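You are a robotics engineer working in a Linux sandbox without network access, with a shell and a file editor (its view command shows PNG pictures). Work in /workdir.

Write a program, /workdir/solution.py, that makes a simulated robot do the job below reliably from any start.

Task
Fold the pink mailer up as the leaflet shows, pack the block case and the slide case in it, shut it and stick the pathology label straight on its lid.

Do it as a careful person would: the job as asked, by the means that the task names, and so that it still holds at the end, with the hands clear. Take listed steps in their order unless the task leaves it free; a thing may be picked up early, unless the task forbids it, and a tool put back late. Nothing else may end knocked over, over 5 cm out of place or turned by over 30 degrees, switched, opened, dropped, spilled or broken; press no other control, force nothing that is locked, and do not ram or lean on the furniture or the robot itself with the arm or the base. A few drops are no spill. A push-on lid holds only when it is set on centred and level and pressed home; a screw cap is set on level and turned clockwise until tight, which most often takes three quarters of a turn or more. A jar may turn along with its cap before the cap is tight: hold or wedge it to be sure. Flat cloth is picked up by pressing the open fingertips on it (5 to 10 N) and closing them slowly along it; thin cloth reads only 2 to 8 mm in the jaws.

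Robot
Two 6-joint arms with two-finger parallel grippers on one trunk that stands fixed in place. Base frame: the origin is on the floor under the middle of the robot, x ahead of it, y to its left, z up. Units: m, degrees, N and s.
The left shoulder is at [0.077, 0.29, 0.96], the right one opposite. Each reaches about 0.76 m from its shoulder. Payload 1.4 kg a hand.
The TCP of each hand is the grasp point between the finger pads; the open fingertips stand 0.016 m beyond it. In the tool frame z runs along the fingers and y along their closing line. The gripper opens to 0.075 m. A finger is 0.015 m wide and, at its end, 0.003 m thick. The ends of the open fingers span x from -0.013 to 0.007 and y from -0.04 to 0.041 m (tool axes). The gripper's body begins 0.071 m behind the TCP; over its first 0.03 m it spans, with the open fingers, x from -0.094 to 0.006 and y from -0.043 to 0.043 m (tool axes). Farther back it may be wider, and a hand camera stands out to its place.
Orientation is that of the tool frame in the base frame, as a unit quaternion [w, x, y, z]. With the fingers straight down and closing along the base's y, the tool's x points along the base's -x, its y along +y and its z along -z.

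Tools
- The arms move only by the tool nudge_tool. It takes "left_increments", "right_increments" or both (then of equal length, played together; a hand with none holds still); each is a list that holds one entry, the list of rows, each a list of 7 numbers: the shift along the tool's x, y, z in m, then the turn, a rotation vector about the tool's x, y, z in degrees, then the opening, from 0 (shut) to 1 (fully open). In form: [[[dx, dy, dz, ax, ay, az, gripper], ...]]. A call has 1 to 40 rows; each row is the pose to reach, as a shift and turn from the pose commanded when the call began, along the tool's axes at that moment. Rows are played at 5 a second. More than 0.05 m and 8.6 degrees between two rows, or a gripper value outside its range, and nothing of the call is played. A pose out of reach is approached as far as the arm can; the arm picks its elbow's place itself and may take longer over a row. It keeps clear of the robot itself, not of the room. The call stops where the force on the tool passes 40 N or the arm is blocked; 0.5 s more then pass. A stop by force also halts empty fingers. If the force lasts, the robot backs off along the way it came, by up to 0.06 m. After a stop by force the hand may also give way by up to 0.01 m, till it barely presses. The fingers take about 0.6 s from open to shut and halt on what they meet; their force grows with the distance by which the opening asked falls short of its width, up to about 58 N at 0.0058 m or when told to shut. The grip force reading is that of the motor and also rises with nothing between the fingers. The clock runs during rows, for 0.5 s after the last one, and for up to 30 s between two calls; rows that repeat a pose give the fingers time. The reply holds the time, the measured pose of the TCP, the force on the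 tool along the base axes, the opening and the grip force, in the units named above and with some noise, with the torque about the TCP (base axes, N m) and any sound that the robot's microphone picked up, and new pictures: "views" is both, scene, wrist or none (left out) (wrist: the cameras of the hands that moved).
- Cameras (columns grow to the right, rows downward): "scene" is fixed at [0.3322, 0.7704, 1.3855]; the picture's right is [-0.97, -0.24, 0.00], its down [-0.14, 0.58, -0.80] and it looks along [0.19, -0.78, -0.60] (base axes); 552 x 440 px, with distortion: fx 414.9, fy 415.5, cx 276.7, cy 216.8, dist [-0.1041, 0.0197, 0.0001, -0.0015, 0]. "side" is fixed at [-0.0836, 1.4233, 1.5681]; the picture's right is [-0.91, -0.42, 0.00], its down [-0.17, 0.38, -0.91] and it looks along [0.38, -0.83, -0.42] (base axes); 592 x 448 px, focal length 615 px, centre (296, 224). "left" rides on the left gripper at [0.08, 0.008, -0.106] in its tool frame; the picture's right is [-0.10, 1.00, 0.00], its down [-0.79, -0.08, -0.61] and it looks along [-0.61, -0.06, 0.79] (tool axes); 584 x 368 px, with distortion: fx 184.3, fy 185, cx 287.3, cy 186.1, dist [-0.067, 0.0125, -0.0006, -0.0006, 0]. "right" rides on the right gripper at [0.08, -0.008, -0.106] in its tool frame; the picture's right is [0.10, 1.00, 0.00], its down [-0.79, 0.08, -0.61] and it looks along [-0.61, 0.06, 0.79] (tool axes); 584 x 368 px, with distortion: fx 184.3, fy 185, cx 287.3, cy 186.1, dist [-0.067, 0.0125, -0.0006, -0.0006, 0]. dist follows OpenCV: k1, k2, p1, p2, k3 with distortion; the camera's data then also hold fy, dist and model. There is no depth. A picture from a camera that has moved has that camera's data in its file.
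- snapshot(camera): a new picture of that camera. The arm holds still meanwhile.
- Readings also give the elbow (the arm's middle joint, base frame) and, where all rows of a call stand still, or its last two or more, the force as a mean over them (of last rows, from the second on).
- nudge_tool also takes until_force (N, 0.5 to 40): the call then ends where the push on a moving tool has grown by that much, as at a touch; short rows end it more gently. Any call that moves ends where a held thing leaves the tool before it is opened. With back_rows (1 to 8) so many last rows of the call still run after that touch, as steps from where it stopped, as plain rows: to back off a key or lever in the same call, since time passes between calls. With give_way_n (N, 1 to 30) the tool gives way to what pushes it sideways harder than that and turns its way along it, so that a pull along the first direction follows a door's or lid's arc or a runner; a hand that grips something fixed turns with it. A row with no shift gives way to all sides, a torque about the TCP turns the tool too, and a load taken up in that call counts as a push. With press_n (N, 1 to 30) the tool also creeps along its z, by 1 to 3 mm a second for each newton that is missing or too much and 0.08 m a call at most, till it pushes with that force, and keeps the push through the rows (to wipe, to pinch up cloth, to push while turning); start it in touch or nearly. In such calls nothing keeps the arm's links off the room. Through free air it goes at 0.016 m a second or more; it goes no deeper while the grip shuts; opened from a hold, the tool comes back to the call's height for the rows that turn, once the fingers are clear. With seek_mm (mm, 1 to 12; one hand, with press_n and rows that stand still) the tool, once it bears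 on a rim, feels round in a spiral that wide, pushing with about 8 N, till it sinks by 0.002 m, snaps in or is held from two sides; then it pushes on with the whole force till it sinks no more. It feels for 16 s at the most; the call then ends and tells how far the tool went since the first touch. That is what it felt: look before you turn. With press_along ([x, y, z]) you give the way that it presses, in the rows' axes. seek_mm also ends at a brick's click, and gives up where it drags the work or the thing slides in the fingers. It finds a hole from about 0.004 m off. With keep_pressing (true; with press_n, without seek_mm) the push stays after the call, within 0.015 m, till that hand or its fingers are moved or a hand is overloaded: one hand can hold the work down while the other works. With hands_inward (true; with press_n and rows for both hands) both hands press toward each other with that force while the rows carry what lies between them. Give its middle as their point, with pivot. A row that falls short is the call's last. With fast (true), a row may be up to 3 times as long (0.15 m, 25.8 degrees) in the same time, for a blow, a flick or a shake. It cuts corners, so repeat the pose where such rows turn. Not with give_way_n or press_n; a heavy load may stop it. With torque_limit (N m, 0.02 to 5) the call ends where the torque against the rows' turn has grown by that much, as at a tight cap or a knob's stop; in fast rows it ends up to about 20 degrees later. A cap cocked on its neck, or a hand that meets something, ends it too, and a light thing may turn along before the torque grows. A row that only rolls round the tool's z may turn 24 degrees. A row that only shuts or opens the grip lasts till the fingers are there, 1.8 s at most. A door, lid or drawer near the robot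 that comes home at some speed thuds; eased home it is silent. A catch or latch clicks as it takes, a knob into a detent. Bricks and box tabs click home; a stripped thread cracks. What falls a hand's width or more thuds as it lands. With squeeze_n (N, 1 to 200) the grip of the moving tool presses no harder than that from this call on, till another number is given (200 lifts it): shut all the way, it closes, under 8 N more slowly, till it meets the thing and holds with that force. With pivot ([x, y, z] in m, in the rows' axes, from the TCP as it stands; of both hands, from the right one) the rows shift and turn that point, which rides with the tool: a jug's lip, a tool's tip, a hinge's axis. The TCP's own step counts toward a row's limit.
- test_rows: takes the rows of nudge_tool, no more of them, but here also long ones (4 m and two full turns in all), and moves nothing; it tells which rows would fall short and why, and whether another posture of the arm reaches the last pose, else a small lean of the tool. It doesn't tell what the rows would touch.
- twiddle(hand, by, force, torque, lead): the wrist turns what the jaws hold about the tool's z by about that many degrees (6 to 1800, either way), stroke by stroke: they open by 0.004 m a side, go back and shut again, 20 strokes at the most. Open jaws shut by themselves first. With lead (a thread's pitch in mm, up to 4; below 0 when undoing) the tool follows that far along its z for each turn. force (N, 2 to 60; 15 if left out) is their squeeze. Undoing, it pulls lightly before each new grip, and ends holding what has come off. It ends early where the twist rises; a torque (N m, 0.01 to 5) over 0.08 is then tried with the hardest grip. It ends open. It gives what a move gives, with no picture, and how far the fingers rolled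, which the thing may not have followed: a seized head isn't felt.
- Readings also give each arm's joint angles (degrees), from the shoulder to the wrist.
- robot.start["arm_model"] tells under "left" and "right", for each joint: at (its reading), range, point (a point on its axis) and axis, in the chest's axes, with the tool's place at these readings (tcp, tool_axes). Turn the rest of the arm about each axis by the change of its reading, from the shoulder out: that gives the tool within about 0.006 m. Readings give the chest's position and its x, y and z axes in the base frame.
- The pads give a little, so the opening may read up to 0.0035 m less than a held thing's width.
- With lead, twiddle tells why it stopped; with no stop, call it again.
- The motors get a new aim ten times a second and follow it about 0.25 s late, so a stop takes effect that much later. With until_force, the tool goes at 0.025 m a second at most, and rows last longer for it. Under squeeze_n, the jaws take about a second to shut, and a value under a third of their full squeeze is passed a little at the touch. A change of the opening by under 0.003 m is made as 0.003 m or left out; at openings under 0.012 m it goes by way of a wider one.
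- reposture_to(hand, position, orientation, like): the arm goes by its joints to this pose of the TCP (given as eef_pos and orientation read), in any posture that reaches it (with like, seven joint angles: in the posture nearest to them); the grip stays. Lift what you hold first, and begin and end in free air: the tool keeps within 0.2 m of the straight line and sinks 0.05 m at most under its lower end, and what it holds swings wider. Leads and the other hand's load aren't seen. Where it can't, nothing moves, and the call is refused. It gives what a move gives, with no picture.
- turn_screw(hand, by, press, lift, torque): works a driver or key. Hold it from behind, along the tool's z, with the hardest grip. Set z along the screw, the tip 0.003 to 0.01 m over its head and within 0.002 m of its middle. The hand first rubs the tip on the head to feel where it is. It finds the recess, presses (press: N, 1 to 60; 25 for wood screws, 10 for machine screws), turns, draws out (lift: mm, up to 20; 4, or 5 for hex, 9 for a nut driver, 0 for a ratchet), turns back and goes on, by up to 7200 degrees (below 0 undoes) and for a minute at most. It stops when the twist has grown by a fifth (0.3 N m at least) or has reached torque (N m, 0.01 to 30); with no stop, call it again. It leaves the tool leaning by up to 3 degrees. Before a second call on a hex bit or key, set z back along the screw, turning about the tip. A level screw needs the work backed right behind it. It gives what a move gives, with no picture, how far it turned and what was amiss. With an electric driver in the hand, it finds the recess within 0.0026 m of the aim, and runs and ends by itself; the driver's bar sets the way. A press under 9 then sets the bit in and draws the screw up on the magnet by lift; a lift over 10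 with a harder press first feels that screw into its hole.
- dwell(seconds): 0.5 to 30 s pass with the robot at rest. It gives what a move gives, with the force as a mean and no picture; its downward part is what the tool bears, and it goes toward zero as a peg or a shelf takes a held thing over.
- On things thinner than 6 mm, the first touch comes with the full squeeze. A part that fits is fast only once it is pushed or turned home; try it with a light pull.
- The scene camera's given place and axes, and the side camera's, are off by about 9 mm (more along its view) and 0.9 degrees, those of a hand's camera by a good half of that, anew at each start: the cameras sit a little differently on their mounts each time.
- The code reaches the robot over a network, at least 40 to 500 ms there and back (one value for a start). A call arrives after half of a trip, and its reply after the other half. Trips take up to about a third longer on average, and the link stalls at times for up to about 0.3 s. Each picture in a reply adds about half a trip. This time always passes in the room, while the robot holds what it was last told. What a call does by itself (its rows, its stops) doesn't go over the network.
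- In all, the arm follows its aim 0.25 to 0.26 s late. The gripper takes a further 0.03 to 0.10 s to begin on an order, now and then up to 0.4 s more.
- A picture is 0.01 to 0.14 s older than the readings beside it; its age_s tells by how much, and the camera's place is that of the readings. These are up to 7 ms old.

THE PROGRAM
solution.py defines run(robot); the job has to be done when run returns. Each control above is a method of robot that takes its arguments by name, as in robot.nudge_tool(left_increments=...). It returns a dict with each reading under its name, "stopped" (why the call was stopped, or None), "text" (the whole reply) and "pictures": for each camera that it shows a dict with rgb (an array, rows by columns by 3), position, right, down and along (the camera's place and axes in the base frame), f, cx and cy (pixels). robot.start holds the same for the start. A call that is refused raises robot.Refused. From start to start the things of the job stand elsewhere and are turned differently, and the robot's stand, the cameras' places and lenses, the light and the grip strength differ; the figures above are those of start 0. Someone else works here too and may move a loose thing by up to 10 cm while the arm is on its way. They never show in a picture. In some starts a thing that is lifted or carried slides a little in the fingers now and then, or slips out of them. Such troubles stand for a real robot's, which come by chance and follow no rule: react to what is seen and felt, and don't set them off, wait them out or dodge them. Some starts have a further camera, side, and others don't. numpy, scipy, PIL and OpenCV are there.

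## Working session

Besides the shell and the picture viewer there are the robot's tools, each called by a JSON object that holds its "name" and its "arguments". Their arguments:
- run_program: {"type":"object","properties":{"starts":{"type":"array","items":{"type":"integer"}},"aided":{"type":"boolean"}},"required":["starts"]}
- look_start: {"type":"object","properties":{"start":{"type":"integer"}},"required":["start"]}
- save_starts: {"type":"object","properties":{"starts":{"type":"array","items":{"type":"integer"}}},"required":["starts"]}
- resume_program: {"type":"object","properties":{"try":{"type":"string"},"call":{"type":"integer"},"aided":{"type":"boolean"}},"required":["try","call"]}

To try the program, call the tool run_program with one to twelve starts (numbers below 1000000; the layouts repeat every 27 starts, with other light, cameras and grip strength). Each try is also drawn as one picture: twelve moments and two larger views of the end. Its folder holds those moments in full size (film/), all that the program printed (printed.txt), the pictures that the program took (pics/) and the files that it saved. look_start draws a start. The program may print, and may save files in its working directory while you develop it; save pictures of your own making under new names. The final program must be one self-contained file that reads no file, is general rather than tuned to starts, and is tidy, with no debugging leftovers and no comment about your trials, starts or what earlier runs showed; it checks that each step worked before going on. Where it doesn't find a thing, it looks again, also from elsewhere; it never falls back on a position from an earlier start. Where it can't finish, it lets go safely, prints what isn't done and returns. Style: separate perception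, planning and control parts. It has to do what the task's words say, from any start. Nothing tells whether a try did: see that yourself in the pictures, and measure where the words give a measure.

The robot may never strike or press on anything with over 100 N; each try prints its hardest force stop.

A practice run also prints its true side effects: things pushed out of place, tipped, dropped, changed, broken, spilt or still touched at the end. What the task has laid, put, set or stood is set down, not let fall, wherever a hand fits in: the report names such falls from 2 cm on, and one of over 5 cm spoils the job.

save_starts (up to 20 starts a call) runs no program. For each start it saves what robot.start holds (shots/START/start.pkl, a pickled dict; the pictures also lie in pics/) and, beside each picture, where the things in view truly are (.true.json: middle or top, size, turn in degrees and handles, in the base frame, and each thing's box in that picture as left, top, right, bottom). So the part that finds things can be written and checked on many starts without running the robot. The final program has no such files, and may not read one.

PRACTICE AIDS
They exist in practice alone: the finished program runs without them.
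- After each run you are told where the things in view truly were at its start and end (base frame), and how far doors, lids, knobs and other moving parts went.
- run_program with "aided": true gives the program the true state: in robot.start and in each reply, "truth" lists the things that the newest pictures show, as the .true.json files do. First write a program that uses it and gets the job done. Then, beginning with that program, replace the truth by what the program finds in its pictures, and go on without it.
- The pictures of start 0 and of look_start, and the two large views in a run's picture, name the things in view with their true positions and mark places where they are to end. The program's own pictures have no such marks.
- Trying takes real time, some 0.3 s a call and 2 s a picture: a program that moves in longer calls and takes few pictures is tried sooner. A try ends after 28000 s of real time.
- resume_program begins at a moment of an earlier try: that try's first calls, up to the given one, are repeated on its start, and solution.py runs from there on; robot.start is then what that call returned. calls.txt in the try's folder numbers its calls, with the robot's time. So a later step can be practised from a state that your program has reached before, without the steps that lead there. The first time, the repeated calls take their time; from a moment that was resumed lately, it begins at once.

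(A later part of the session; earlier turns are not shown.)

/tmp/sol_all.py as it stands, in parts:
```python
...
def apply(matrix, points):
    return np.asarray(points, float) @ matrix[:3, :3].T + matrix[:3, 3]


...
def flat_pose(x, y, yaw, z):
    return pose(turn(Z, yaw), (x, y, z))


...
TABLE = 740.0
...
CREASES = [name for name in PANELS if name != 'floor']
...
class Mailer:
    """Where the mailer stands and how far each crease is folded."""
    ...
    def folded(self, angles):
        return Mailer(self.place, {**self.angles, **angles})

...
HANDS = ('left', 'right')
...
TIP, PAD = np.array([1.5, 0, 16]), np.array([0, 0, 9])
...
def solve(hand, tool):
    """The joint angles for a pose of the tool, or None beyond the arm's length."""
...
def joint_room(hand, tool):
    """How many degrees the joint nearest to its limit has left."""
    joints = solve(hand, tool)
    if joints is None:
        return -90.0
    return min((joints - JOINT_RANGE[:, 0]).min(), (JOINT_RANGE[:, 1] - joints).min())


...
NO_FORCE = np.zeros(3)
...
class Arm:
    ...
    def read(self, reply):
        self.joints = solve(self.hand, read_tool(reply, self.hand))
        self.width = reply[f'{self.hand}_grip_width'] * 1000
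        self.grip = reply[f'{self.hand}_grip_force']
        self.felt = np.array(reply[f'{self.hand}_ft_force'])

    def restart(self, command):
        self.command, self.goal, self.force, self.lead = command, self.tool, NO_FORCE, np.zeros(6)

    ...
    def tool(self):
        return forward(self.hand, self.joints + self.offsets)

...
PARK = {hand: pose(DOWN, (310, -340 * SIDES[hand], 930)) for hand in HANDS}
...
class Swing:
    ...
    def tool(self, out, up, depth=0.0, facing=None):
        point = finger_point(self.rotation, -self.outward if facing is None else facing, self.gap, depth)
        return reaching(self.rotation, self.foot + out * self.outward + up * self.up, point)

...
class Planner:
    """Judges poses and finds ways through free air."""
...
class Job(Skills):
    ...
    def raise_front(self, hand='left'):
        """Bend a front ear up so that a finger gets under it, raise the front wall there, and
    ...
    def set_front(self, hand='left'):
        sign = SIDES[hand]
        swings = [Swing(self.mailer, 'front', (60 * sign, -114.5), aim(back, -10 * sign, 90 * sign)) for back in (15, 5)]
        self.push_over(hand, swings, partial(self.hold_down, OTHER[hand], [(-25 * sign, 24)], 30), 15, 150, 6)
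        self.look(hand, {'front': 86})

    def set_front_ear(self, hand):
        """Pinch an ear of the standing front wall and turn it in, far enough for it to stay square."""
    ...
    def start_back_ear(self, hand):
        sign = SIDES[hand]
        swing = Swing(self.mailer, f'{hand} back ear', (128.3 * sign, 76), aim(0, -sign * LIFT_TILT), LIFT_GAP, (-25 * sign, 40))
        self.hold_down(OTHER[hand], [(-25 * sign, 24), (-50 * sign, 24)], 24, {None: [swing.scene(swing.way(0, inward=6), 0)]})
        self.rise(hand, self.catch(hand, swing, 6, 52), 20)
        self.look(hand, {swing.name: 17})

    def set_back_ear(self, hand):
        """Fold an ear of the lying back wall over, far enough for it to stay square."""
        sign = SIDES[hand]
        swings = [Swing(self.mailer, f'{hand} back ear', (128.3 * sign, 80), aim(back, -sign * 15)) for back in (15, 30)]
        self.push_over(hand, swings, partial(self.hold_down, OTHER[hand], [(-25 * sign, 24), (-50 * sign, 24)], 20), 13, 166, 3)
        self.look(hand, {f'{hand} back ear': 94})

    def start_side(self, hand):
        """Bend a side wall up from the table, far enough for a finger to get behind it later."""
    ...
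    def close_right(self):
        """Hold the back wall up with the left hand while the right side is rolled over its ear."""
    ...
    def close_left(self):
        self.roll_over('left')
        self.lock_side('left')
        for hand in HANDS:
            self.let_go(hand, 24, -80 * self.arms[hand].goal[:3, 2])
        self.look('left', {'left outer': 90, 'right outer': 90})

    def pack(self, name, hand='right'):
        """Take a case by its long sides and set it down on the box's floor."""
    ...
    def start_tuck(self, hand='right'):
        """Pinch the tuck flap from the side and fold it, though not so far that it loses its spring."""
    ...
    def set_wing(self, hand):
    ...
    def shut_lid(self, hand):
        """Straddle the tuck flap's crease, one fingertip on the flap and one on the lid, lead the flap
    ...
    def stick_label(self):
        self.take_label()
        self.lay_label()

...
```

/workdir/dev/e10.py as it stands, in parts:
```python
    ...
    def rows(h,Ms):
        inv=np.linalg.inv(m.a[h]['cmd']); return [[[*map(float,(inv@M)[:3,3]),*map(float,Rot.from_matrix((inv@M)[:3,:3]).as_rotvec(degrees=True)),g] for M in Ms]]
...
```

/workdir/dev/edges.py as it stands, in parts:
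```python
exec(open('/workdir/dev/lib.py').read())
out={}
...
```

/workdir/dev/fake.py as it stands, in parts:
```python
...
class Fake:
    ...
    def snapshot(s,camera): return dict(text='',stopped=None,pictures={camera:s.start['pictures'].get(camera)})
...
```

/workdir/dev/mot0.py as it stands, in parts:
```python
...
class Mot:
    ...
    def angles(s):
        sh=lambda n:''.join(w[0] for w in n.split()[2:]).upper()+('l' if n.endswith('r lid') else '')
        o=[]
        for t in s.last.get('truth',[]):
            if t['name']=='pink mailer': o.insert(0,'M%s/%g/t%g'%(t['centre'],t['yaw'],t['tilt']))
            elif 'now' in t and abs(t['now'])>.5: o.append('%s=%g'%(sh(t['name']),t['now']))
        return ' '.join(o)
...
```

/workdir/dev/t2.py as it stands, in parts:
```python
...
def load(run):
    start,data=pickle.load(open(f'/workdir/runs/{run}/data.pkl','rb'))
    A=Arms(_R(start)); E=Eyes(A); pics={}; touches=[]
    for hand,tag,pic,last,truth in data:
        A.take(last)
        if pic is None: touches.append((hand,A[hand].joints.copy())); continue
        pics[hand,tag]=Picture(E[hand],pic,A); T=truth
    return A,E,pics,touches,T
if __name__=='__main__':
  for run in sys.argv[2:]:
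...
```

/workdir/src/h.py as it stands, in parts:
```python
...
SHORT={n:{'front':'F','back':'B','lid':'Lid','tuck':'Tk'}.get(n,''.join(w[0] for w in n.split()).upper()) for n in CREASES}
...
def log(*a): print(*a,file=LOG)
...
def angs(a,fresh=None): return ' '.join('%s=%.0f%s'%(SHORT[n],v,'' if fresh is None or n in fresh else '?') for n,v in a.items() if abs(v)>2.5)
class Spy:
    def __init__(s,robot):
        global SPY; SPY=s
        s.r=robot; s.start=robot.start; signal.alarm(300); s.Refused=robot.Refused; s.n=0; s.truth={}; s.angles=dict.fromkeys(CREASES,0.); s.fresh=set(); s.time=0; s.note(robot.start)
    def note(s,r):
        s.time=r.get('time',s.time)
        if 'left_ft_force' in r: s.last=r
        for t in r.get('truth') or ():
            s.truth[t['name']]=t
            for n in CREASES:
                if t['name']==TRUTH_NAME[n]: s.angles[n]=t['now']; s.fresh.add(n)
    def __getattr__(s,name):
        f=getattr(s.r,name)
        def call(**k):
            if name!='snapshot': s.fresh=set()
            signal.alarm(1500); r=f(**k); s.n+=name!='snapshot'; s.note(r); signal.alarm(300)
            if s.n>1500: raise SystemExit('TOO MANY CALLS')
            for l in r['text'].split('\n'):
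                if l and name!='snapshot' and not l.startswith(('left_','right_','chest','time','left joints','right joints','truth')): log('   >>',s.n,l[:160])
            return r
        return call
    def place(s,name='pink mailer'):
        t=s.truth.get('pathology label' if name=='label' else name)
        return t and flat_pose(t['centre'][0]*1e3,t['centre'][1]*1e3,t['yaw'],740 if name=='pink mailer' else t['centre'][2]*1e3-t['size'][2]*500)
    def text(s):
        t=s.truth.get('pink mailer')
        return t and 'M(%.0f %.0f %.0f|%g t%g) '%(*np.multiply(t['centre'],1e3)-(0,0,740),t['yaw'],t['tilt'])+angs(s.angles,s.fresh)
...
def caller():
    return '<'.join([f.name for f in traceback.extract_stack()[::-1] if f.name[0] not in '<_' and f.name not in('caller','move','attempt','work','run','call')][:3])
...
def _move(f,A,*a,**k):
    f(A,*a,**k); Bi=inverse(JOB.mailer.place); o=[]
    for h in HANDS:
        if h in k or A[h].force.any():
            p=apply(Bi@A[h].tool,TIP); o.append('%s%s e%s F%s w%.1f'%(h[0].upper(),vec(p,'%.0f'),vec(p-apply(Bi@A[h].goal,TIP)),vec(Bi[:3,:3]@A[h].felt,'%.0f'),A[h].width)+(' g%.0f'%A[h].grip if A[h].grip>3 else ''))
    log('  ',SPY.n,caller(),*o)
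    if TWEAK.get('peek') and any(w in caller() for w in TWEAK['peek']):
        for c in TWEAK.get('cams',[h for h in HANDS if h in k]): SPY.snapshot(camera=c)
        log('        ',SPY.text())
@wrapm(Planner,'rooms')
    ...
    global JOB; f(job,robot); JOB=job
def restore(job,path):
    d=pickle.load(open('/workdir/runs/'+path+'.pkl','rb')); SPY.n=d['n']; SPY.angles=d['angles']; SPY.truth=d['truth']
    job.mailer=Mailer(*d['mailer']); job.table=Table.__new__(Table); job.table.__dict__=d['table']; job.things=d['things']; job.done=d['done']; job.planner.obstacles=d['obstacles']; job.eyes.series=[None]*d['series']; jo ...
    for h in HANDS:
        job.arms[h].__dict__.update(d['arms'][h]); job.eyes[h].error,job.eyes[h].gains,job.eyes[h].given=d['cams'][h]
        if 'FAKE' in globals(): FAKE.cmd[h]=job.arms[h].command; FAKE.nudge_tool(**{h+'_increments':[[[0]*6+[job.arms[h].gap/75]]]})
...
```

```bash
cd /workdir && awk '/== raising the front/{c++} c>=1' runs/056_start17/log.txt | cut -c1-200 | head -70
```

```text
== raising the front wall | call 49 203s
   choose 6 fit_beside<hold_down<raise_front 36 [None] [180. 141.  20.  46. 116.  40.   6. 290. 283. 287. 268.]
   50 travel<hold_down<raise_front R[27 13 -8] e[2.0 -11.2 -10.7] F[0 0 30] w0.0 g36
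   51 travel<catch<raise_front L[-117 -80 5] e[-2.8 -3.8 0.4] F[-1 -0 7] w42.1 R[27 13 -8] e[2.2 -11.1 -10.8] F[-0 1 31] w0.0 g36
   52 catch<raise_front L[-105 -77 6] e[2.6 -1.4 0.8] F[-6 -1 2] w42.5 R[27 13 -8] e[2.3 -11.1 -10.8] F[0 1 30] w0.0 g36
   53 catch<raise_front L[-72 -59 42] e[22.8 17.4 3.5] F[-0 0 -1] w42.1 R[27 13 -8] e[2.2 -11.2 -10.7] F[-0 1 30] w0.0 g36
   54 rise<raise_front L[-110 -74 49] e[3.4 1.6 2.1] F[-0 -0 -1] w42.1 R[27 13 -8] e[2.2 -11.2 -10.7] F[1 1 30] w0.0 g36
   55 travel<visit<look L[-94 -49 110] e[0.5 -0.5 0.0] F[-1 2 1] w42.1 R[27 13 -8] e[2.2 -11.2 -10.7] F[1 0 32] w0.0 g36
 SEE#18 0.88 1s [418.8 35.2 -87.0] moved[1.0 -0.6 0.0]-0.2 LFE=4
   true M(423 37 1|-86 t0) LFE=5 | err [1.5 -4.3 -2.2]-1.0  
== raising the front wall | call 55 233s
   choose 6 fit_beside<hold_down<raise_front 36 [None] [180. 141.  20.  46. 116.  40.   6. 290. 283. 286. 267.]
   56 hold_down<raise_front R[26 14 -8] e[2.2 -11.2 -10.8] F[0 1 32] w0.0 g36
   57 travel<catch<raise_front L[-116 -79 4] e[-2.7 -3.4 0.1] F[-1 -2 9] w42.1 R[26 14 -8] e[2.1 -11.2 -10.8] F[-0 0 30] w0.0 g36
   58 catch<raise_front L[-105 -76 5] e[2.4 -0.4 0.5] F[-5 -3 5] w42.5 R[26 14 -8] e[2.1 -11.2 -10.8] F[1 -0 31] w0.0 g36
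   59 catch<raise_front L[-84 -68 38] e[11.1 7.7 -0.5] F[-2 -0 -1] w42.1 R[26 13 -8] e[2.1 -11.3 -10.7] F[0 -0 32] w0.0 g35
   60 rise<raise_front L[-110 -75 46] e[3.8 0.7 -0.7] F[0 -0 -0] w42.1 R[26 13 -8] e[2.1 -11.3 -10.7] F[0 -1 30] w0.0 g36
   61 travel<visit<look L[-94 -49 110] e[0.7 -0.7 -0.4] F[-0 2 0] w42.1 R[26 13 -8] e[2.0 -11.6 -10.7] F[1 -1 30] w0.0 g36
 SEE#19 0.87 1s [418.7 35.7 -87.0] moved[-0.5 -0.1 0.0]0.0 LFE=26
   true M(423 37 1|-86 t0) LFE=28 | err [0.9 -4.4 -2.2]-1.0  
== raising the front wall | call 61 253s
   choose 10 fit_beside<hold_down<raise_front 36 [None] [143.  83.  20.  42.  71.  40.  10. 288. 282. 286. 268.]
   62 hold_down<raise_front R[26 13 -8] e[1.9 -11.6 -10.7] F[1 -2 30] w0.0 g36
   63 travel<catch<raise_front L[-107 -88 10] e[-4.3 -4.0 0.7] F[-1 -1 9] w70.2 R[26 13 -8] e[1.9 -11.5 -10.8] F[1 -1 30] w0.0 g36
   64 catch<raise_front L[-103 -80 10] e[-0.0 -2.1 0.0] F[-2 -4 6] w70.6 R[26 13 -8] e[1.9 -11.5 -10.8] F[-1 -1 31] w0.0 g36
   65 catch<raise_front L[-97 -48 58] e[5.8 4.3 -2.4] F[-1 -5 -2] w70.6 R[26 13 -8] e[1.9 -11.4 -10.8] F[1 -1 30] w0.0 g36
   66 raise_front L[-110 -26 56] e[-1.6 21.9 12.3] F[-2 -2 5] w9.0 R[26 14 -8] e[1.3 -10.7 -10.7] F[0 0 30] w0.0 g35
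   67 raise_front L[-117 -81 46] e[-12.0 -14.6 2.3] F[-1 -2 1] w0.0 g39 R[26 14 -8] e[1.3 -10.7 -10.7] F[0 -0 31] w0.0 g36
   68 rise<raise_front L[-104 -77 84] e[1.2 4.2 0.1] F[-1 -1 0] w45.2 R[26 14 -8] e[1.3 -10.8 -10.7] F[0 -0 30] w0.0 g36
   69 travel<visit<look L[-78 -61 124] e[-0.6 -1.7 -0.4] F[1 1 -0] w45.2 R[26 14 -8] e[1.3 -10.8 -10.7] F[1 -0 32] w0.0 g36
 SEE#20 0.76 2s [422.6 37.7 -87.6] moved[-1.7 4.1 0.0]-0.5 F=36 LFE=20
   true M(425 38 1|-87 t0) F=36 LFE=21 | err [0.2 -2.4 -2.2]-0.6  
== folding the front wall | call 69 286s
   choose 19 fit_beside<hold_down<push_over 29 [] [130.  69.  20.  50.  81.  40.  19. 263. 257. 265. 269.]
   70 let_up<hold_down<push_over R[22 20 24] e[-3.9 -0.6 -3.5] F[0 0 -0] w0.0 g36
   71 travel<hold_down<push_over R[31 21 -7] e[6.0 -3.4 -10.0] F[-1 -2 32] w0.0 g36
   72 travel<push_over<set_front L[-60 -82 42] e[2.1 10.6 8.5] F[-1 -2 -1] w0.0 g34 R[31 21 -7] e[5.8 -3.3 -9.6] F[-2 1 30] w0.0 g36
   73 bend<push_over<set_front L[-57 -61 51] e[1.9 10.6 5.7] F[-2 -3 -0] w0.0 g34 R[31 21 -7] e[5.8 -3.3 -9.6] F[-1 1 30] w0.0 g36
   74 bend<push_over<set_front L[-56 -48 45] e[-1.2 -7.3 -2.2] F[-0 -6 2] w0.0 g34 R[31 21 -7] e[5.8 -3.2 -9.7] F[-1 -0 31] w0.0 g36
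   75 bend<push_over<set_front L[-57 -49 35] e[-3.6 -18.9 -7.8] F[-1 -8 3] w0.0 g34 R[31 21 -7] e[5.8 -3.2 -9.7] F[-1 0 30] w0.0 g36
   76 bend<push_over<set_front L[-57 -48 36] e[-3.8 -19.4 -7.0] F[-2 -10 5] w0.0 g34 R[31 21 -7] e[5.8 -3.1 -9.7] F[-3 0 30] w0.0 g36
   77 bend<push_over<set_front L[-58 -47 33] e[-4.4 -19.0 -8.7] F[-0 -10 4] w0.0 g34 R[31 21 -7] e[5.8 -2.5 -9.6] F[-1 1 31] w0.0 g35
   78 bend<push_over<set_front L[-63 -33 32] e[-9.3 -6.4 -8.8] F[-2 -10 4] w0.0 g34 R[31 27 -7] e[6.2 3.4 -9.9] F[-1 -0 30] w0.0 g36
   79 bend<push_over<set_front L[-64 -36 12] e[-11.7 -22.5 -16.1] F[-2 -8 7] w0.0 g34 R[31 27 -7] e[6.2 3.4 -9.9] F[-0 0 31] w0.0 g36
   81 push_over<set_front L[-66 -77 81] e[-1.0 -0.6 0.6] F[0 -0 -1] w0.0 g34 R[31 28 -7] e[6.5 3.8 -9.8] F[0 0 30] w0.0 g36
   82 travel<visit<look L[-44 -39 125] e[-2.8 -3.1 -4.7] F[0 -2 -0] w0.0 g34 R[31 28 -7] e[6.5 3.7 -9.8] F[-0 1 30] w0.0 g36
 SEE#21 0.54 1s [431.5 38.1 -93.6] moved[-0.1 8.9 0.0]-6.1 F=51 RFE=-3 LFE=18
   true M(436 40 1|-94 t0) F=57 LFE=21 | err [2.2 -4.3 -2.2]0.4  RFE=-3 LFE=-3 F=-6
== sliding the blank into place | call 82 330s
   83 let_up<slide R[27 19 22] e[3.4 1.1 -6.2] F[2 -1 -1] w0.0 g36
   choose 20 stroke<slide 1 [1, 20, array([-184.,    0.,    3.]), array([184.,   0.,   3.])] [172. 117.  20.  50.  58.  40.  83. 456. 448. 452. 432.]
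   84 travel<slide L[-186 -3 24] e[-2.5 -3.3 -3.8] F[-1 -1 1] w0.0 g33
   85 travel<slide R[186 -2 26] e[2.4 -2.4 -1.5] F[-2 1 -0] w0.0 g35
 SEE#22 0.82 0s [431.8 38.2 -94.0] moved[-0.1 0.3 0.0]-0.4 F=57 RFE=-3 LFE=22
   true M(436 40 1|-94 t0) F=57? LFE=21 | err [2.1 -4.1 -2.2]-0.0  RFE=-3
   86 slide L[-185 -4 4] e[-1.3 -1.9 1.3] F[-1 -1 8] w0.0 g34 R[186 -4 4] e[1.8 -5.2 0.9] F[2 -2 10] w0.0 g36
   87 slide L[-189 -39 5] e[-0.9 1.7 2.2] F[-0 3 4] w0.0 g33 R[181 -12 5] e[2.4 2.1 2.4] F[3 4 5] w0.0 g36
   88 slide L[-189 -37 52] e[0.1 1.4 1.8] F[0 -1 -1] w0.0 g34 R[184 -9 51] e[2.7 3.2 0.2] F[1 0 -1] w0.0 g36
 SEE#23 0.82 0s [416.4 42.3 -91.5] moved[2.7 11.4 0.0]-1.5 F=57 RFE=-3 LFE=21
   true M(421 44 2|-91 t0) F=57 LFE=21 | err [1.8 -4.6 -2.2]-0.5  RFE=-3
== folding the front wall | call 88 351s
   choose 19 fit_beside<hold_down<push_over 25 [] [ 52. 168.  20.  30.  23.  19.  22. 141. 131. 136. 116.]
   89 travel<hold_down<push_over R[29 20 -5] e[3.9 -4.0 -8.3] F[2 1 31] w0.0 g36
   90 travel<push_over<set_front L[-60 -62 49] e[-0.3 10.3 3.3] F[-3 -3 -0] w0.0 g34 R[29 20 -6] e[3.9 -4.1 -8.6] F[2 1 30] w0.0 g36
   91 bend<push_over<set_front L[-57 -46 52] e[0.1 6.3 2.5] F[-1 -6 3] w0.0 g34 R[29 20 -6] e[3.9 -4.1 -8.8] F[2 2 31] w0.0 g36
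   92 bend<push_over<set_front L[-57 -47 36] e[-3.2 -18.3 -7.3] F[-1 -7 3] w0.0 g34 R[29 20 -6] e[3.9 -4.1 -8.9] F[2 2 31] w0.0 g36
   93 bend<push_over<set_front L[-57 -47 32] e[-3.4 -20.1 -9.3] F[-1 -10 4] w0.0 g34 R[29 20 -6] e[3.8 -4.0 -9.0] F[2 2 32] w0.0 g36
   94 bend<push_over<set_front L[-58 -44 31] e[-4.6 -17.9 -10.6] F[-2 -11 4] w0.0 g33 R[29 21 -6] e[3.6 -2.8 -9.0] F[2 2 31] w0.0 g36
   95 bend<push_over<set_front L[-62 -37 24] e[-9.0 -14.8 -14.0] F[-2 -8 3] w0.0 g34 R[28 24 -7] e[3.1 0.4 -9.7] F[3 1 31] w0.0 g36
   96 bend<push_over<set_front L[-63 -39 11] e[-10.8 -26.1 -16.4] F[-2 -9 6] w0.0 g34 R[28 24 -7] e[3.0 0.5 -9.8] F[3 1 31] w0.0 g36
```

```bash
cd /workdir && cat dev/fake.py dev/lib.py; cat dev/edges.json | head -c 600
```

```text
# kinematic stand-in for the robot: runs solution.py offline (perception replaced by expectation).  fake.py START  -> /tmp/fake/START/log.txt
import sys,pickle,json,os,numpy as np,cv2
from scipy.spatial.transform import Rotation as R_
N=int(sys.argv[1]); os.makedirs(f'/tmp/fake/{N}',exist_ok=True); os.chdir(f'/tmp/fake/{N}')
G={'__name__':'sol'}; src=open(os.environ.get('SOL','/workdir/solution.py')).read(); i=src.index('# ---------------- development harness'); exec(compile(src[:i],'solution.py','exec'),G)
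globals().update({k:v for k,v in G.items() if k[0]!='_' and k!='run'})
T={t['name']:t for c in ('side','scene','left','right') if os.path.exists(f'/workdir/shots/{N}/pics/000_{c}.true.json') for t in json.load(open(f'/workdir/shots/{N}/pics/000_{c}.true.json'))['things']}
tp=lambda t,z:flat_pose(t['centre'][0]*1e3,t['centre'][1]*1e3,t['yaw'],z)
L=tp(T['pathology label'],823); TH={'label':L,'block case':L@pose(turn(Z,0),(0,-100.6,-75)),'slide case':L@pose(turn(Z,0),(0,-172.6,-75))}
for n in CASES:
    if n in T: TH[n]=tp(T[n],748)
EDGE=json.load(open('/workdir/dev/edges.json'))[str(N)]
def _table(s,pics):
    s.slant,s.near=0,EDGE; loc=apply(inverse(L),np.dstack([GRID,0*GRID[...,0]]))
    free=np.uint8(~((abs(loc[...,0])<82)&(abs(loc[...,1]+51)<162))&(GRID[...,0]<EDGE+450)&(GRID[...,0]>=170))
    s.distances=CELL*(distance_transform_edt(free)-distance_transform_edt(1-free))
Table.__init__=_table
def _cal(E,p,b): E.series.append((0,p)); return Mailer(tp(T['pink mailer'],740)) if len(E.series)==1 else b
Eyes.calibrate=_cal; Eyes.take=lambda s,*h:[]
def _find(p,n,z):
    if abs(z-743)<1: return G['JOB'].mailer.place@pose(turn(Z,-90),(*PLACES[n],3))
    return TH[n]
G.update(find_mailer=lambda p,m,*a:m,track_mailer=lambda p,m,u:m,find_thing=_find,fit_thing=lambda p,n,pl,*a:pl)
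exec(compile('\n'*src[:i].count('\n')+src[i:],'solution.py','exec'),G)
class Fake:
    class Refused(Exception): pass
    def __init__(s,n):
        s.start=pickle.load(open(f'/workdir/shots/{n}/start.pkl','rb')); s.start.pop('truth',0); s.r={k:v for k,v in s.start.items() if k!='pictures'}
        s.cmd={h:read_tool(s.start,h) for h in HANDS}; s.r['text']=''; s.r['stopped']=None; s.case=0
    def nudge_tool(s,**k):
        n=max(len(v[0]) for a,v in k.items() if 'incre' in a); worst=1e9
        for i in range(n):
            worst=min(worst,arms_apart({h:s.cmd[h]@from_twist(np.array(k[h+'_increments'][0][i][:6])*[1e3,1e3,1e3,1,1,1]) if h+'_increments' in k else s.cmd[h] for h in s.cmd}))
        if worst<5: G['log']('   !! arms apart %.0f'%worst)
        if 'squeeze_n' in k: s.case=0 if k['squeeze_n']>100 else .031 if 'block case' in G['JOB'].done else .045
        for h in s.cmd:
            if h+'_increments' in k:
                rows=np.array(k[h+'_increments'][0]); assert len(rows)<=40
                s.cmd[h]=s.cmd[h]@from_twist(rows[-1,:6]*[1e3,1e3,1e3,1,1,1]); arm=G['JOB'].arms[h]
                M=forward(h,solve(h,arm.goal)-arm.offsets); x,y,z,w=R_.from_matrix(M[:3,:3]).as_quat()
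                s.r[h+'_eef_pos']=M[:3,3]/1e3; s.r[h+'_orientation']=[w,x,y,z]; s.r[h+'_grip_width']=max(rows[-1,6]*.075,.002,s.case*(h=='right'))
        s.r['time']+=len(rows)*.2+.7; s.r['text']='chest click'; s.r['left_grip_force']=s.r['right_grip_force']=15.; return dict(s.r)
    def dwell(s,seconds): s.r['time']+=seconds; return dict(s.r)
    def snapshot(s,camera): return dict(text='',stopped=None,pictures={camera:s.start['pictures'].get(camera)})
G['FAKE']=f=Fake(N); G['run'](f)
import glob,sys,pickle
for _f in sorted(glob.glob('/workdir/src/[a-g]_*.py')): exec(compile(open(_f).read(),_f,'exec'))
np.set_printoptions(precision=1, suppress=True, linewidth=170)
LIB=1
class _A:
    def __init__(s,h): s.goal=PARK[h]; s.gap=0; s.force=NO_FORCE
PL=Planner({h:_A(h) for h in HANDS})
import json,time,os
class _R:
    def __init__(s,start): s.start=start
def truth_of(s): return {t['name']:t for c in ('side','scene','left','right') if os.path.exists(f'/workdir/shots/{s}/pics/000_{c}.true.json') for t in json.load(open(f'/workdir/shots/{s}/pics/000_{c}.true.json'))['things']}
def tpose(t,z=None): return flat_pose(t['centre'][0]*1e3,t['centre'][1]*1e3,t['yaw'],t['centre'][2]*1e3-t['size'][2]*500 if z is None else z)
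def draw(pic,faces,colour=pink,radius=2,zoom=1):
    im=np.clip(pic.rgb,0,255)[...,::-1]*(1-.0*pic.blocked[...,None]); im=(255*(im/255)**.8).astype(np.uint8); im[...,0][pic.blocked>.5]//=3
    im=cv2.resize(im,None,fx=zoom,fy=zoom,interpolation=cv2.INTER_CUBIC)
    if faces:
        e0=pic.expected_edges(faces)[0]; e,s=pic.find_edges(faces,colour,radius)
        for p,k in zip(e0.pixels,s): cv2.circle(im,tuple(int(v) for v in ((p+.5)*zoom-.5)*8),8,(0,int(255*k),int(255*(1-k))) if k>.3 else (255,0,0),-1,cv2.LINE_AA,3)
    return im[::-1,::-1].copy()
def montage(ims,nc=3,name='a'):
    ims=list(ims)
    while len(ims)%nc: ims.append(ims[0]*0)
    cv2.imwrite(f'/workdir/v/{name}.png',np.vstack([np.hstack(ims[i:i+nc]) for i in range(0,len(ims),nc)]))
{"0": 269, "1": 361, "2": 205, "3": 262, "4": 217, "5": 255, "6": 258, "7": 217, "8": 274, "9": 346, "10": 307, "11": 245, "12": 277, "13": 281, "14": 258, "15": 312, "16": 336, "17": 272, "18": 315, "19": 235, "20": 266, "21": 270, "22": 220, "23": 259, "24": 278, "25": 218, "26": 375}
```

```bash
cd /workdir && python3 - <<'E'
import re
s=open('src/h.py').read()
s=s.replace("s.n+=name!='snapshot'","s.n+=1").replace("if s.n>1500","if s.n>4000")
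s=s.replace("""    log('  ',SPY.n,caller(),*o)
    if TWEAK.get('peek') and any(w in caller() for w in TWEAK['peek']):
        for c in TWEAK.get('cams',[h for h in HANDS if h in k]): SPY.snapshot(camera=c)
        log('        ',SPY.text())""","""    who=caller()
    if any(w in who for w in TWEAK.get('peek',())) and not any(w in who for w in ('visit','park','settle')):
        for c in TWEAK.get('cams',['scene']): SPY.snapshot(camera=c)
        o.append('|| '+SPY.news())
    log('  ',SPY.n,who.rsplit('<',1)[0] if who.count('<')>1 else who,*o)""")
s=s.replace("""    def text(s):""","""    def news(s):
        t=s.truth.get('pink mailer'); old=getattr(s,'told',{}); s.told=old; o=[]
        if not t: return ''
        p=np.r_[np.multiply(t['centre'][:2],1e3),t['yaw']*2,t['tilt']*2]
        if abs(p-old.get('p',1e9)).max()>2.5: old['p']=p; o.append('M(%.0f %.0f|%g t%g)'%(*p[:2],t['yaw'],t['tilt']))
        for n in CREASES:
            if n in s.fresh and abs(s.angles[n]-old.get(n,0))>2.5: old[n]=s.angles[n]; o.append('%s=%.0f'%(SHORT[n],s.angles[n]))
        return ' '.join(o)
    def text(s):""")
# only log a holder when it has moved
s=s.replace("""        if h in k or A[h].force.any():
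            p=apply(Bi@A[h].tool,TIP);""","""        if h in k or A[h].force.any() and np.linalg.norm(A[h].tool[:3,3]-A[h].told)>1.5:
            A[h].told=A[h].tool[:3,3]; p=apply(Bi@A[h].tool,TIP);""")
s=s.replace("class Spy:","Arm.told=0\nclass Spy:")
s=s.replace("def restore(job,path):\n    d=pickle.load(open('/workdir/runs/'+path+'.pkl','rb')); SPY.n=d['n'];","def restore(job,path):\n    d=pickle.load(open('/workdir/runs/'+path+'.pkl','rb')); SPY.n=TWEAK.get('n',d['n']);")
open('src/h.py','w').write(s)
E
awk '$4!="snapshot"{n++} n==117{print n,$0} n==118{print n,$0}' runs/056_start20/calls.txt
cat > dev/m1.py <<'E'
RESUME='056_start20/ck_117'; STOP_AT=['packing']; TWEAK={'peek':['roll_over','lock_side'],'cams':['scene'],'n':0}
E
cat > dev/feas.py <<'E'
# feasible places per step:  feas.py [step name part ...]
exec(open('/workdir/dev/lib.py').read())
from multiprocessing import Pool
class NA(Arm):
    def __init__(s,h): s.hand=h; s.offsets=np.zeros(6); s.gap=s.width=0.; s.grip=15; s.felt=NO_FORCE; s.joints=solve(h,PARK[h]); s.restart(PARK[h])
class NAS(Arms):
    def __init__(s): dict.__init__(s,{h:NA(h) for h in HANDS}); s.heard=''; s.worst=99
    def play(s,rows,o):
        for h in rows[0]:
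            a=s[h]; a.command=rows[-1][h][0]; a.joints=solve(h,a.goal); a.width=max(a.gap,2)
            s.worst=min(s.worst,3*min(joint_room(h,r[h][0]) for r in rows)+ 3)
        s.heard='click'; return len(rows)
    def wait(s,t): pass
class NJ(Job):
    def __init__(s,place,angles):
        s.arms=NAS(); s.planner=Planner(s.arms); s.mailer=Mailer(place).folded(angles); s.things={}; s.done=set(); s.least=99; s.eyes=s
        ch=s.planner.choose
        def choose(o,t,**k):
            best=ch(o,t,**k); s.least=min(s.least,min(t(*best))); return best
        s.planner.choose=choose
    def take(s,*h): return []
    def glance(s,*a,**k): return True
    def check_hold(s,*a): pass
    def check_packed(s,*a): pass
    def spot(s,name,hand='right'): return s.things[name]
    def find_label(s,h,p,t): return p
fit_thing=lambda p,n,pl,*a:pl
A={}; STEPS=[]
def add(name,f,**after):
    STEPS.append((name,f,dict(A))); A.update({k.replace('_',' '):v for k,v in after.items()})
exec(open('/workdir/dev/feas_steps.py').read())
XS=[int(x) for x in os.environ.get('XS','350 375 400 425 450').split()]; YS=[int(x) for x in os.environ.get('YS','-20 20 60 100 140 175').split()]; YAW=float(os.environ.get('YAW',-90))
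def one(a):
    i,x,y=a; name,f,ang=STEPS[i]; j=NJ(flat_pose(x,y,YAW,TABLE),ang)
    j.things={'block case':flat_pose(520,-230,0,748),'slide case':flat_pose(450,-230,0,748),'label':flat_pose(620,-230,-90,823)}
    try: f(j); return '%3.0f'%min(j.least,j.arms.worst)
    except Failure as e:
        import traceback; 
        if os.environ.get('WHY'): print(name,x,y,e,[t.name for t in traceback.extract_tb(e.__traceback__)][2:])
        return '  '+('r' if 'reach' in str(e) else 'w' if 'way' in str(e) else 's' if 'seen' in str(e) else '-')
if __name__=='__main__':
    print(' '*14,' | '.join('x%d'%x+' '*(4*len(YS)-5) for x in XS),' y',YS)
    with Pool(2) as p:
        for i,(name,_,_) in enumerate(STEPS):
            if sys.argv[1:] and not any(w in name for w in sys.argv[1:]): continue
            r=p.map(one,[(i,x,y) for x in XS for y in YS],1)
            print('%-14s'%name,' | '.join(' '.join(r[k:k+len(YS)]) for k in range(0,len(r),len(YS))),flush=True)
E
cat > dev/feas_steps.py <<'E'
add('ear catch',lambda j:j.raise_front(),left_front_ear=17)
add('raise front',lambda j:j.raise_front(),front=48,left_front_ear=0)
add('set front',lambda j:j.set_front(),front=86)
for h in HANDS:
    add(h[0]+' front ear',lambda j,h=h:j.set_front_ear(h),**{h+'_front_ear':94})
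    add(h[0]+' back catch',lambda j,h=h:j.start_back_ear(h),**{h+'_back_ear':17})
    add(h[0]+' back ear',lambda j,h=h:j.set_back_ear(h),**{h+'_back_ear':94})
add('r side',lambda j:j.start_side('right'),right_outer=10,right_top=5)
add('close r',lambda j:j.close_right(),right_outer=90,right_top=86,right_inner=94,back=88,left_back_ear=80)
add('l side',lambda j:j.start_side('left'),left_outer=10,left_top=5)
add('close l',lambda j:j.close_left(),left_outer=90,left_top=86,left_inner=94,left_back_ear=90)
add('pack block',lambda j:j.pack('block case'))
add('pack slide',lambda j:j.pack('slide case'))
add('tuck',lambda j:j.start_tuck(),tuck=44)
add('r wing',lambda j:j.set_wing('right'),right_wing=96)
add('l wing',lambda j:j.set_wing('left'),left_wing=96)
add('lid',lambda j:j.shut_lid('left'),lid=91,tuck=89)
add('label',lambda j:j.stick_label())
E
export OMP_NUM_THREADS=1 OPENBLAS_NUM_THREADS=1; (timeout 1500 python3 dev/feas.py > /tmp/feas.txt 2>&1 &) ; ./mk dev/m1.py; timeout 300 python3 dev/fake.py 20; tail -3 /tmp/fake/20/log.txt | cut -c1-200
```

```text
117 159 410.1 s nudge_tool
117 160 410.4 s snapshot
117 161 410.9 s snapshot
118 162 418.6 s nudge_tool
== stop at call 48
EXIT 
== end call 48 106s M(408 56 1|-91 t0) F=85? RFE=94? RBE=98? RO=12? LFE=93? LBE=100?
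```

{"name": "resume_program", "arguments": {"try": "056_start20", "call": 161, "aided": true}}

```text
start 20: the program ran to its end; ended at 411 s after 0 calls; force stops 0; side effects: post box is still touched; picture: runs/057_start20/film.png
truly, at the start (base frame, m): pink mailer middle [0.389, 0.033, 0.741], turned -87.0 degrees; block case middle [0.563, -0.236, 0.758], turned -87.0 degrees; pink mailer inside top [0.393, 0.034, 0.743], turned -87.0 degrees; slide case middle [0.491, -0.24, 0.757], turned -87.0 degrees; pathology label middle [0.664, -0.231, 0.823], turned -87.0 degrees; pink mailer front wall middle [0.306, 0.029, 0.741], turned to 0.0 degrees (shut 90.0, open 0.0); pink mailer left front ear middle [0.303, 0.132, 0.741], turned to -0.0 degrees (shut 90.0, open 0.0); pink mailer right front ear middle [0.312, -0.073, 0.741], turned to -0.0 degrees (shut 90.0, open 0.0); pink mailer left outer wall middle [0.384, 0.148, 0.741], turned to -0.0 degrees (shut 90.0, open 0.0); pink mailer right outer wall middle [0.395, -0.081, 0.741], turned to -0.0 degrees (shut 90.0, open 0.0); pink mailer right inner wall middle [0.398, -0.15, 0.741], turned to -0.0 degrees (shut 90.0, open 0.0); pink mailer left wall top middle [0.382, 0.183, 0.741], turned to -0.0 degrees (shut 90.0, open 0.0); pink mailer right wall top middle [0.396, -0.116, 0.741], turned to -0.0 degrees (shut 90.0, open 0.0); pink mailer back wall middle [0.472, 0.037, 0.741], turned to -0.0 degrees (shut 90.0, open 0.0); pink mailer left inner wall middle [0.38, 0.217, 0.741], turned to -0.0 degrees (shut 90.0, open 0.0); pink mailer left back ear middle [0.466, 0.14, 0.741], turned to 0.0 degrees (shut 90.0, open 0.0)
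truly, at the end (base frame, m): pink mailer middle [0.408, 0.056, 0.741], turned -91.0 degrees; block case middle [0.563, -0.236, 0.758], turned -87.0 degrees; pink mailer inside top [0.412, 0.056, 0.743], turned -91.0 degrees; slide case middle [0.491, -0.24, 0.757], turned -87.0 degrees; pathology label middle [0.664, -0.231, 0.823], turned -87.0 degrees; pink mailer back wall middle [0.491, 0.054, 0.741], turned to -0.0 degrees (shut 90.0, open 0.0); pink mailer left back ear middle [0.491, 0.13, 0.764], turned to 100.2 degrees (shut 90.0, open 0.0); pink mailer left front ear middle [0.378, 0.135, 0.774], turned to 93.2 degrees (shut 90.0, open 0.0); pink mailer front wall middle [0.353, 0.057, 0.773], turned to 84.7 degrees (shut 90.0, open 0.0); pink mailer left outer wall middle [0.41, 0.171, 0.742], turned to 0.1 degrees (shut 90.0, open 0.0); pink mailer right inner wall middle [0.404, -0.125, 0.765], turned to 1.1 degrees (shut 90.0, open 0.0); pink mailer right wall top middle [0.405, -0.092, 0.756], turned to 1.0 degrees (shut 90.0, open 0.0); pink mailer right front ear middle [0.374, -0.022, 0.774], turned to 93.6 degrees (shut 90.0, open 0.0); pink mailer right back ear middle [0.488, -0.023, 0.764], turned to 97.9 degrees (shut 90.0, open 0.0); pink mailer right outer wall middle [0.405, -0.058, 0.748], turned to 12.5 degrees (shut 90.0, open 0.0); pink mailer left wall top middle [0.411, 0.206, 0.742], turned to 0.4 degrees (shut 90.0, open 0.0)
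truly, parts that move: pink mailer front wall turns from 90 (shut) to 0 (open) degrees: 0 at the start, 0 to 145.4 on the way, 84.7 at the end; pink mailer left front ear turns from 90 (shut) to 0 (open) degrees: -0 at the start, -28.3 to 158.4 on the way, 93.2 at the end; pink mailer right front ear turns from 90 (shut) to 0 (open) degrees: -0 at the start, -24.8 to 159.1 on the way, 93.6 at the end; pink mailer left outer wall turns from 90 (shut) to 0 (open) degrees: -0 at the start, -0 to 0.7 on the way, 0.1 at the end; pink mailer right outer wall turns from 90 (shut) to 0 (open) degrees: -0 at the start, -0.3 to 33.8 on the way, 12.5 at the end; pink mailer right inner wall turns from 90 (shut) to 0 (open) degrees: -0 at the start, -0 to 11.5 on the way, 1.1 at the end; pink mailer left wall top turns from 90 (shut) to 0 (open) degrees: -0 at the start, -0.1 to 0.4 on the way, 0.4 at the end; pink mailer right wall top turns from 90 (shut) to 0 (open) degrees: -0 at the start, -0.1 to 12.4 on the way, 1 at the end
 JOB; f(job,robot); JOB=job
                ~^^^^^^^^^^^
  File "solution.py", line 1594, in __init__
    super().__init__(robot)
    ~~~~~~~~~~~~~~~~^^^^^^^
  File "solution.py", line 1338, in __init__
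    self.eyes = Eyes(self.arms)
                ~~~~^^^^^^^^^^^
  File "solution.py", line 923, in __init__
    super().__init__({hand: Camera(arms[hand], arms.robot.start) for hand in HANDS})
                            ~~~~~~^^^^^^^^^^^^^^^^^^^^^^^^^^^^^^
  File "solution.py", line 637, in __init__
    data = reply['pictures'][arm.hand]
           ~~~~~~~~~~~~~~~~~^^^^^^^^^^
KeyError: 'left'
```

```bash
cd /workdir && python3 - <<'E'
s=open('src/h.py').read()
s=s.replace("""s.time=0; s.note(robot.start)""","""s.time=0; s.note(robot.start)
        if RESUME: s.start=dict(s.start,pictures={h:robot.snapshot(camera=h)['pictures'][h] for h in HANDS})""")
open('src/h.py','w').write(s)
E
sleep 420; cat /tmp/feas.txt
```

```text
               x350                    | x375                    | x400                    | x425                    | x450                     y [-20, 20, 60, 100, 140, 175]
ear catch        6   6   6   5   2   6 |   6   6   6   6   6   6 |   6   6   6   6   6   6 |   6   6   6   6   6   6 |   6   6   6   6   6   6
raise front      9   9   8   5   2   7 |   9   9   9   9   9   9 |   9   9   9   9   9   9 |   9   9   9   9   9   9 |   9   9   9   9   9   9
set front       20  20  20  20  20  20 |  20  20  20  20  20  20 |  20  20  20  20  17  11 |  20  20  20  11  11  11 |  20  14  11  11  11  11
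l front ear     20  20  20  20  16  20 |  20  20  14  20  19  20 |  20  20  16  20  17  20 |  20  20  17  20  20  20 |  20  20  19  20  20  20
l back catch    20  20  20  20  20  20 |  20  20  20  20  20  20 |  20  20  20  20  20  20 |  20  20  20  20  20  20 |   -   5  20  20  20  18
l back ear      20  20  20  20  20  20 |  20  20  20  20  20  20 |  20  20  20  20  20  20 |  20  20  20  20  20  18 |  20  20  20  20  18  18
r front ear      9   9   9   9   9   9 |   9   9   9   9   9   - |   9   9   9   9   9   - |   9   9   9   9   -   - |   9   9   9   9   -   -
r back catch    14  14  14  14  14  12 |  14  14  14  14  14   - |  14  14  14  14   -   - |  14  14   r   -   -   - |   5   -   -   -   -   -
r back ear      14  14  14  14  14  14 |  14  14  14  14  14  14 |  14  14  14  14  14   - |  14  14  14  14   -   - |  14  14  14   -   -   -
r side          14  14  14  14  14  14 |  14  14  14  14  14  14 |  14  14  14  14  14  14 |  14  14  14  14  14  14 |  14  14  14  14  14  14
close r          -   -   -   -   -   - |   -   -   -   -   -   - |   7   9   9   9   9   7 |   7   7   9   9   9   9 |   -   -   7   7   7   9
l side           s  34  12  28  50  72 |  13  11  18  32  53  74 |  23  21  27  40  59  79 |  35  33  38  49  67  86 |  48  46  51  61  77  83
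close l          2   2   2   2   2   2 |  10  10  10  10  10  10 |  10  10  10  10  10  10 |  10  10  10  10  10  10 |  10  10  10  10  10  10
pack block       -   -   -   -   -   - |   -   -   -   -   -   - |   -   -   -   -   -   - |   -   -   -   -   -   - |   -   -   -   -   -   -
pack slide       -   -   -   -   -   - |   -   -   -   -   -   - |   -   -   -   -   -   - |   -   -   -   -   -   - |   -   -   -   -   -   -
tuck            20  20  20  16  20  20 |  20  20  16  20  20  20 |  20  20  20  20  20  20 |  20  20  20  20  20  20 |  20  20  20  20  20  20
r wing           7   8   8   7   6   6 |   5  11   8   8   7   6 |  18  11   8   8   7   7 |  18  12   8   8   7   7 |  19  13   8   8   8   7
l wing           8   7   4   1   1   1 |  11   5   4   4   1   1 |  11  12   8   5   4   1 |  12  12   9   8   4   2 |  12  12  10   8   8   4
lid              9   4   1   0   0   0 |   r  15  15  15  15  15 |  20   r  20  15  15  20 |   r  20   r   7  15  15 |   -   -   r  12   r   4
multiprocessing.pool.RemoteTraceback: 
"""
Traceback (most recent call last):
  File "/workdir/dev/feas.py", line 36, in one
    try: f(j); return '%3.0f'%min(j.least,j.arms.worst)
         ~^^^
  File "<string>", line 18, in <lambda>
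  File "/workdir/src/g_job.py", line 429, in stick_label
    self.take_label()
    ~~~~~~~~~~~~~~~^^
  File "/workdir/src/g_job.py", line 372, in take_label
    self.planner.obstacles.pop('label')
    ~~~~~~~~~~~~~~~~~~~~~~~~~~^^^^^^^^^
KeyError: 'label'
"""

The above exception was the direct cause of the following exception:

Traceback (most recent call last):
  File "/workdir/dev/feas.py", line 46, in <module>
    r=p.map(one,[(i,x,y) for x in XS for y in YS],1)
KeyError: 'label'
```

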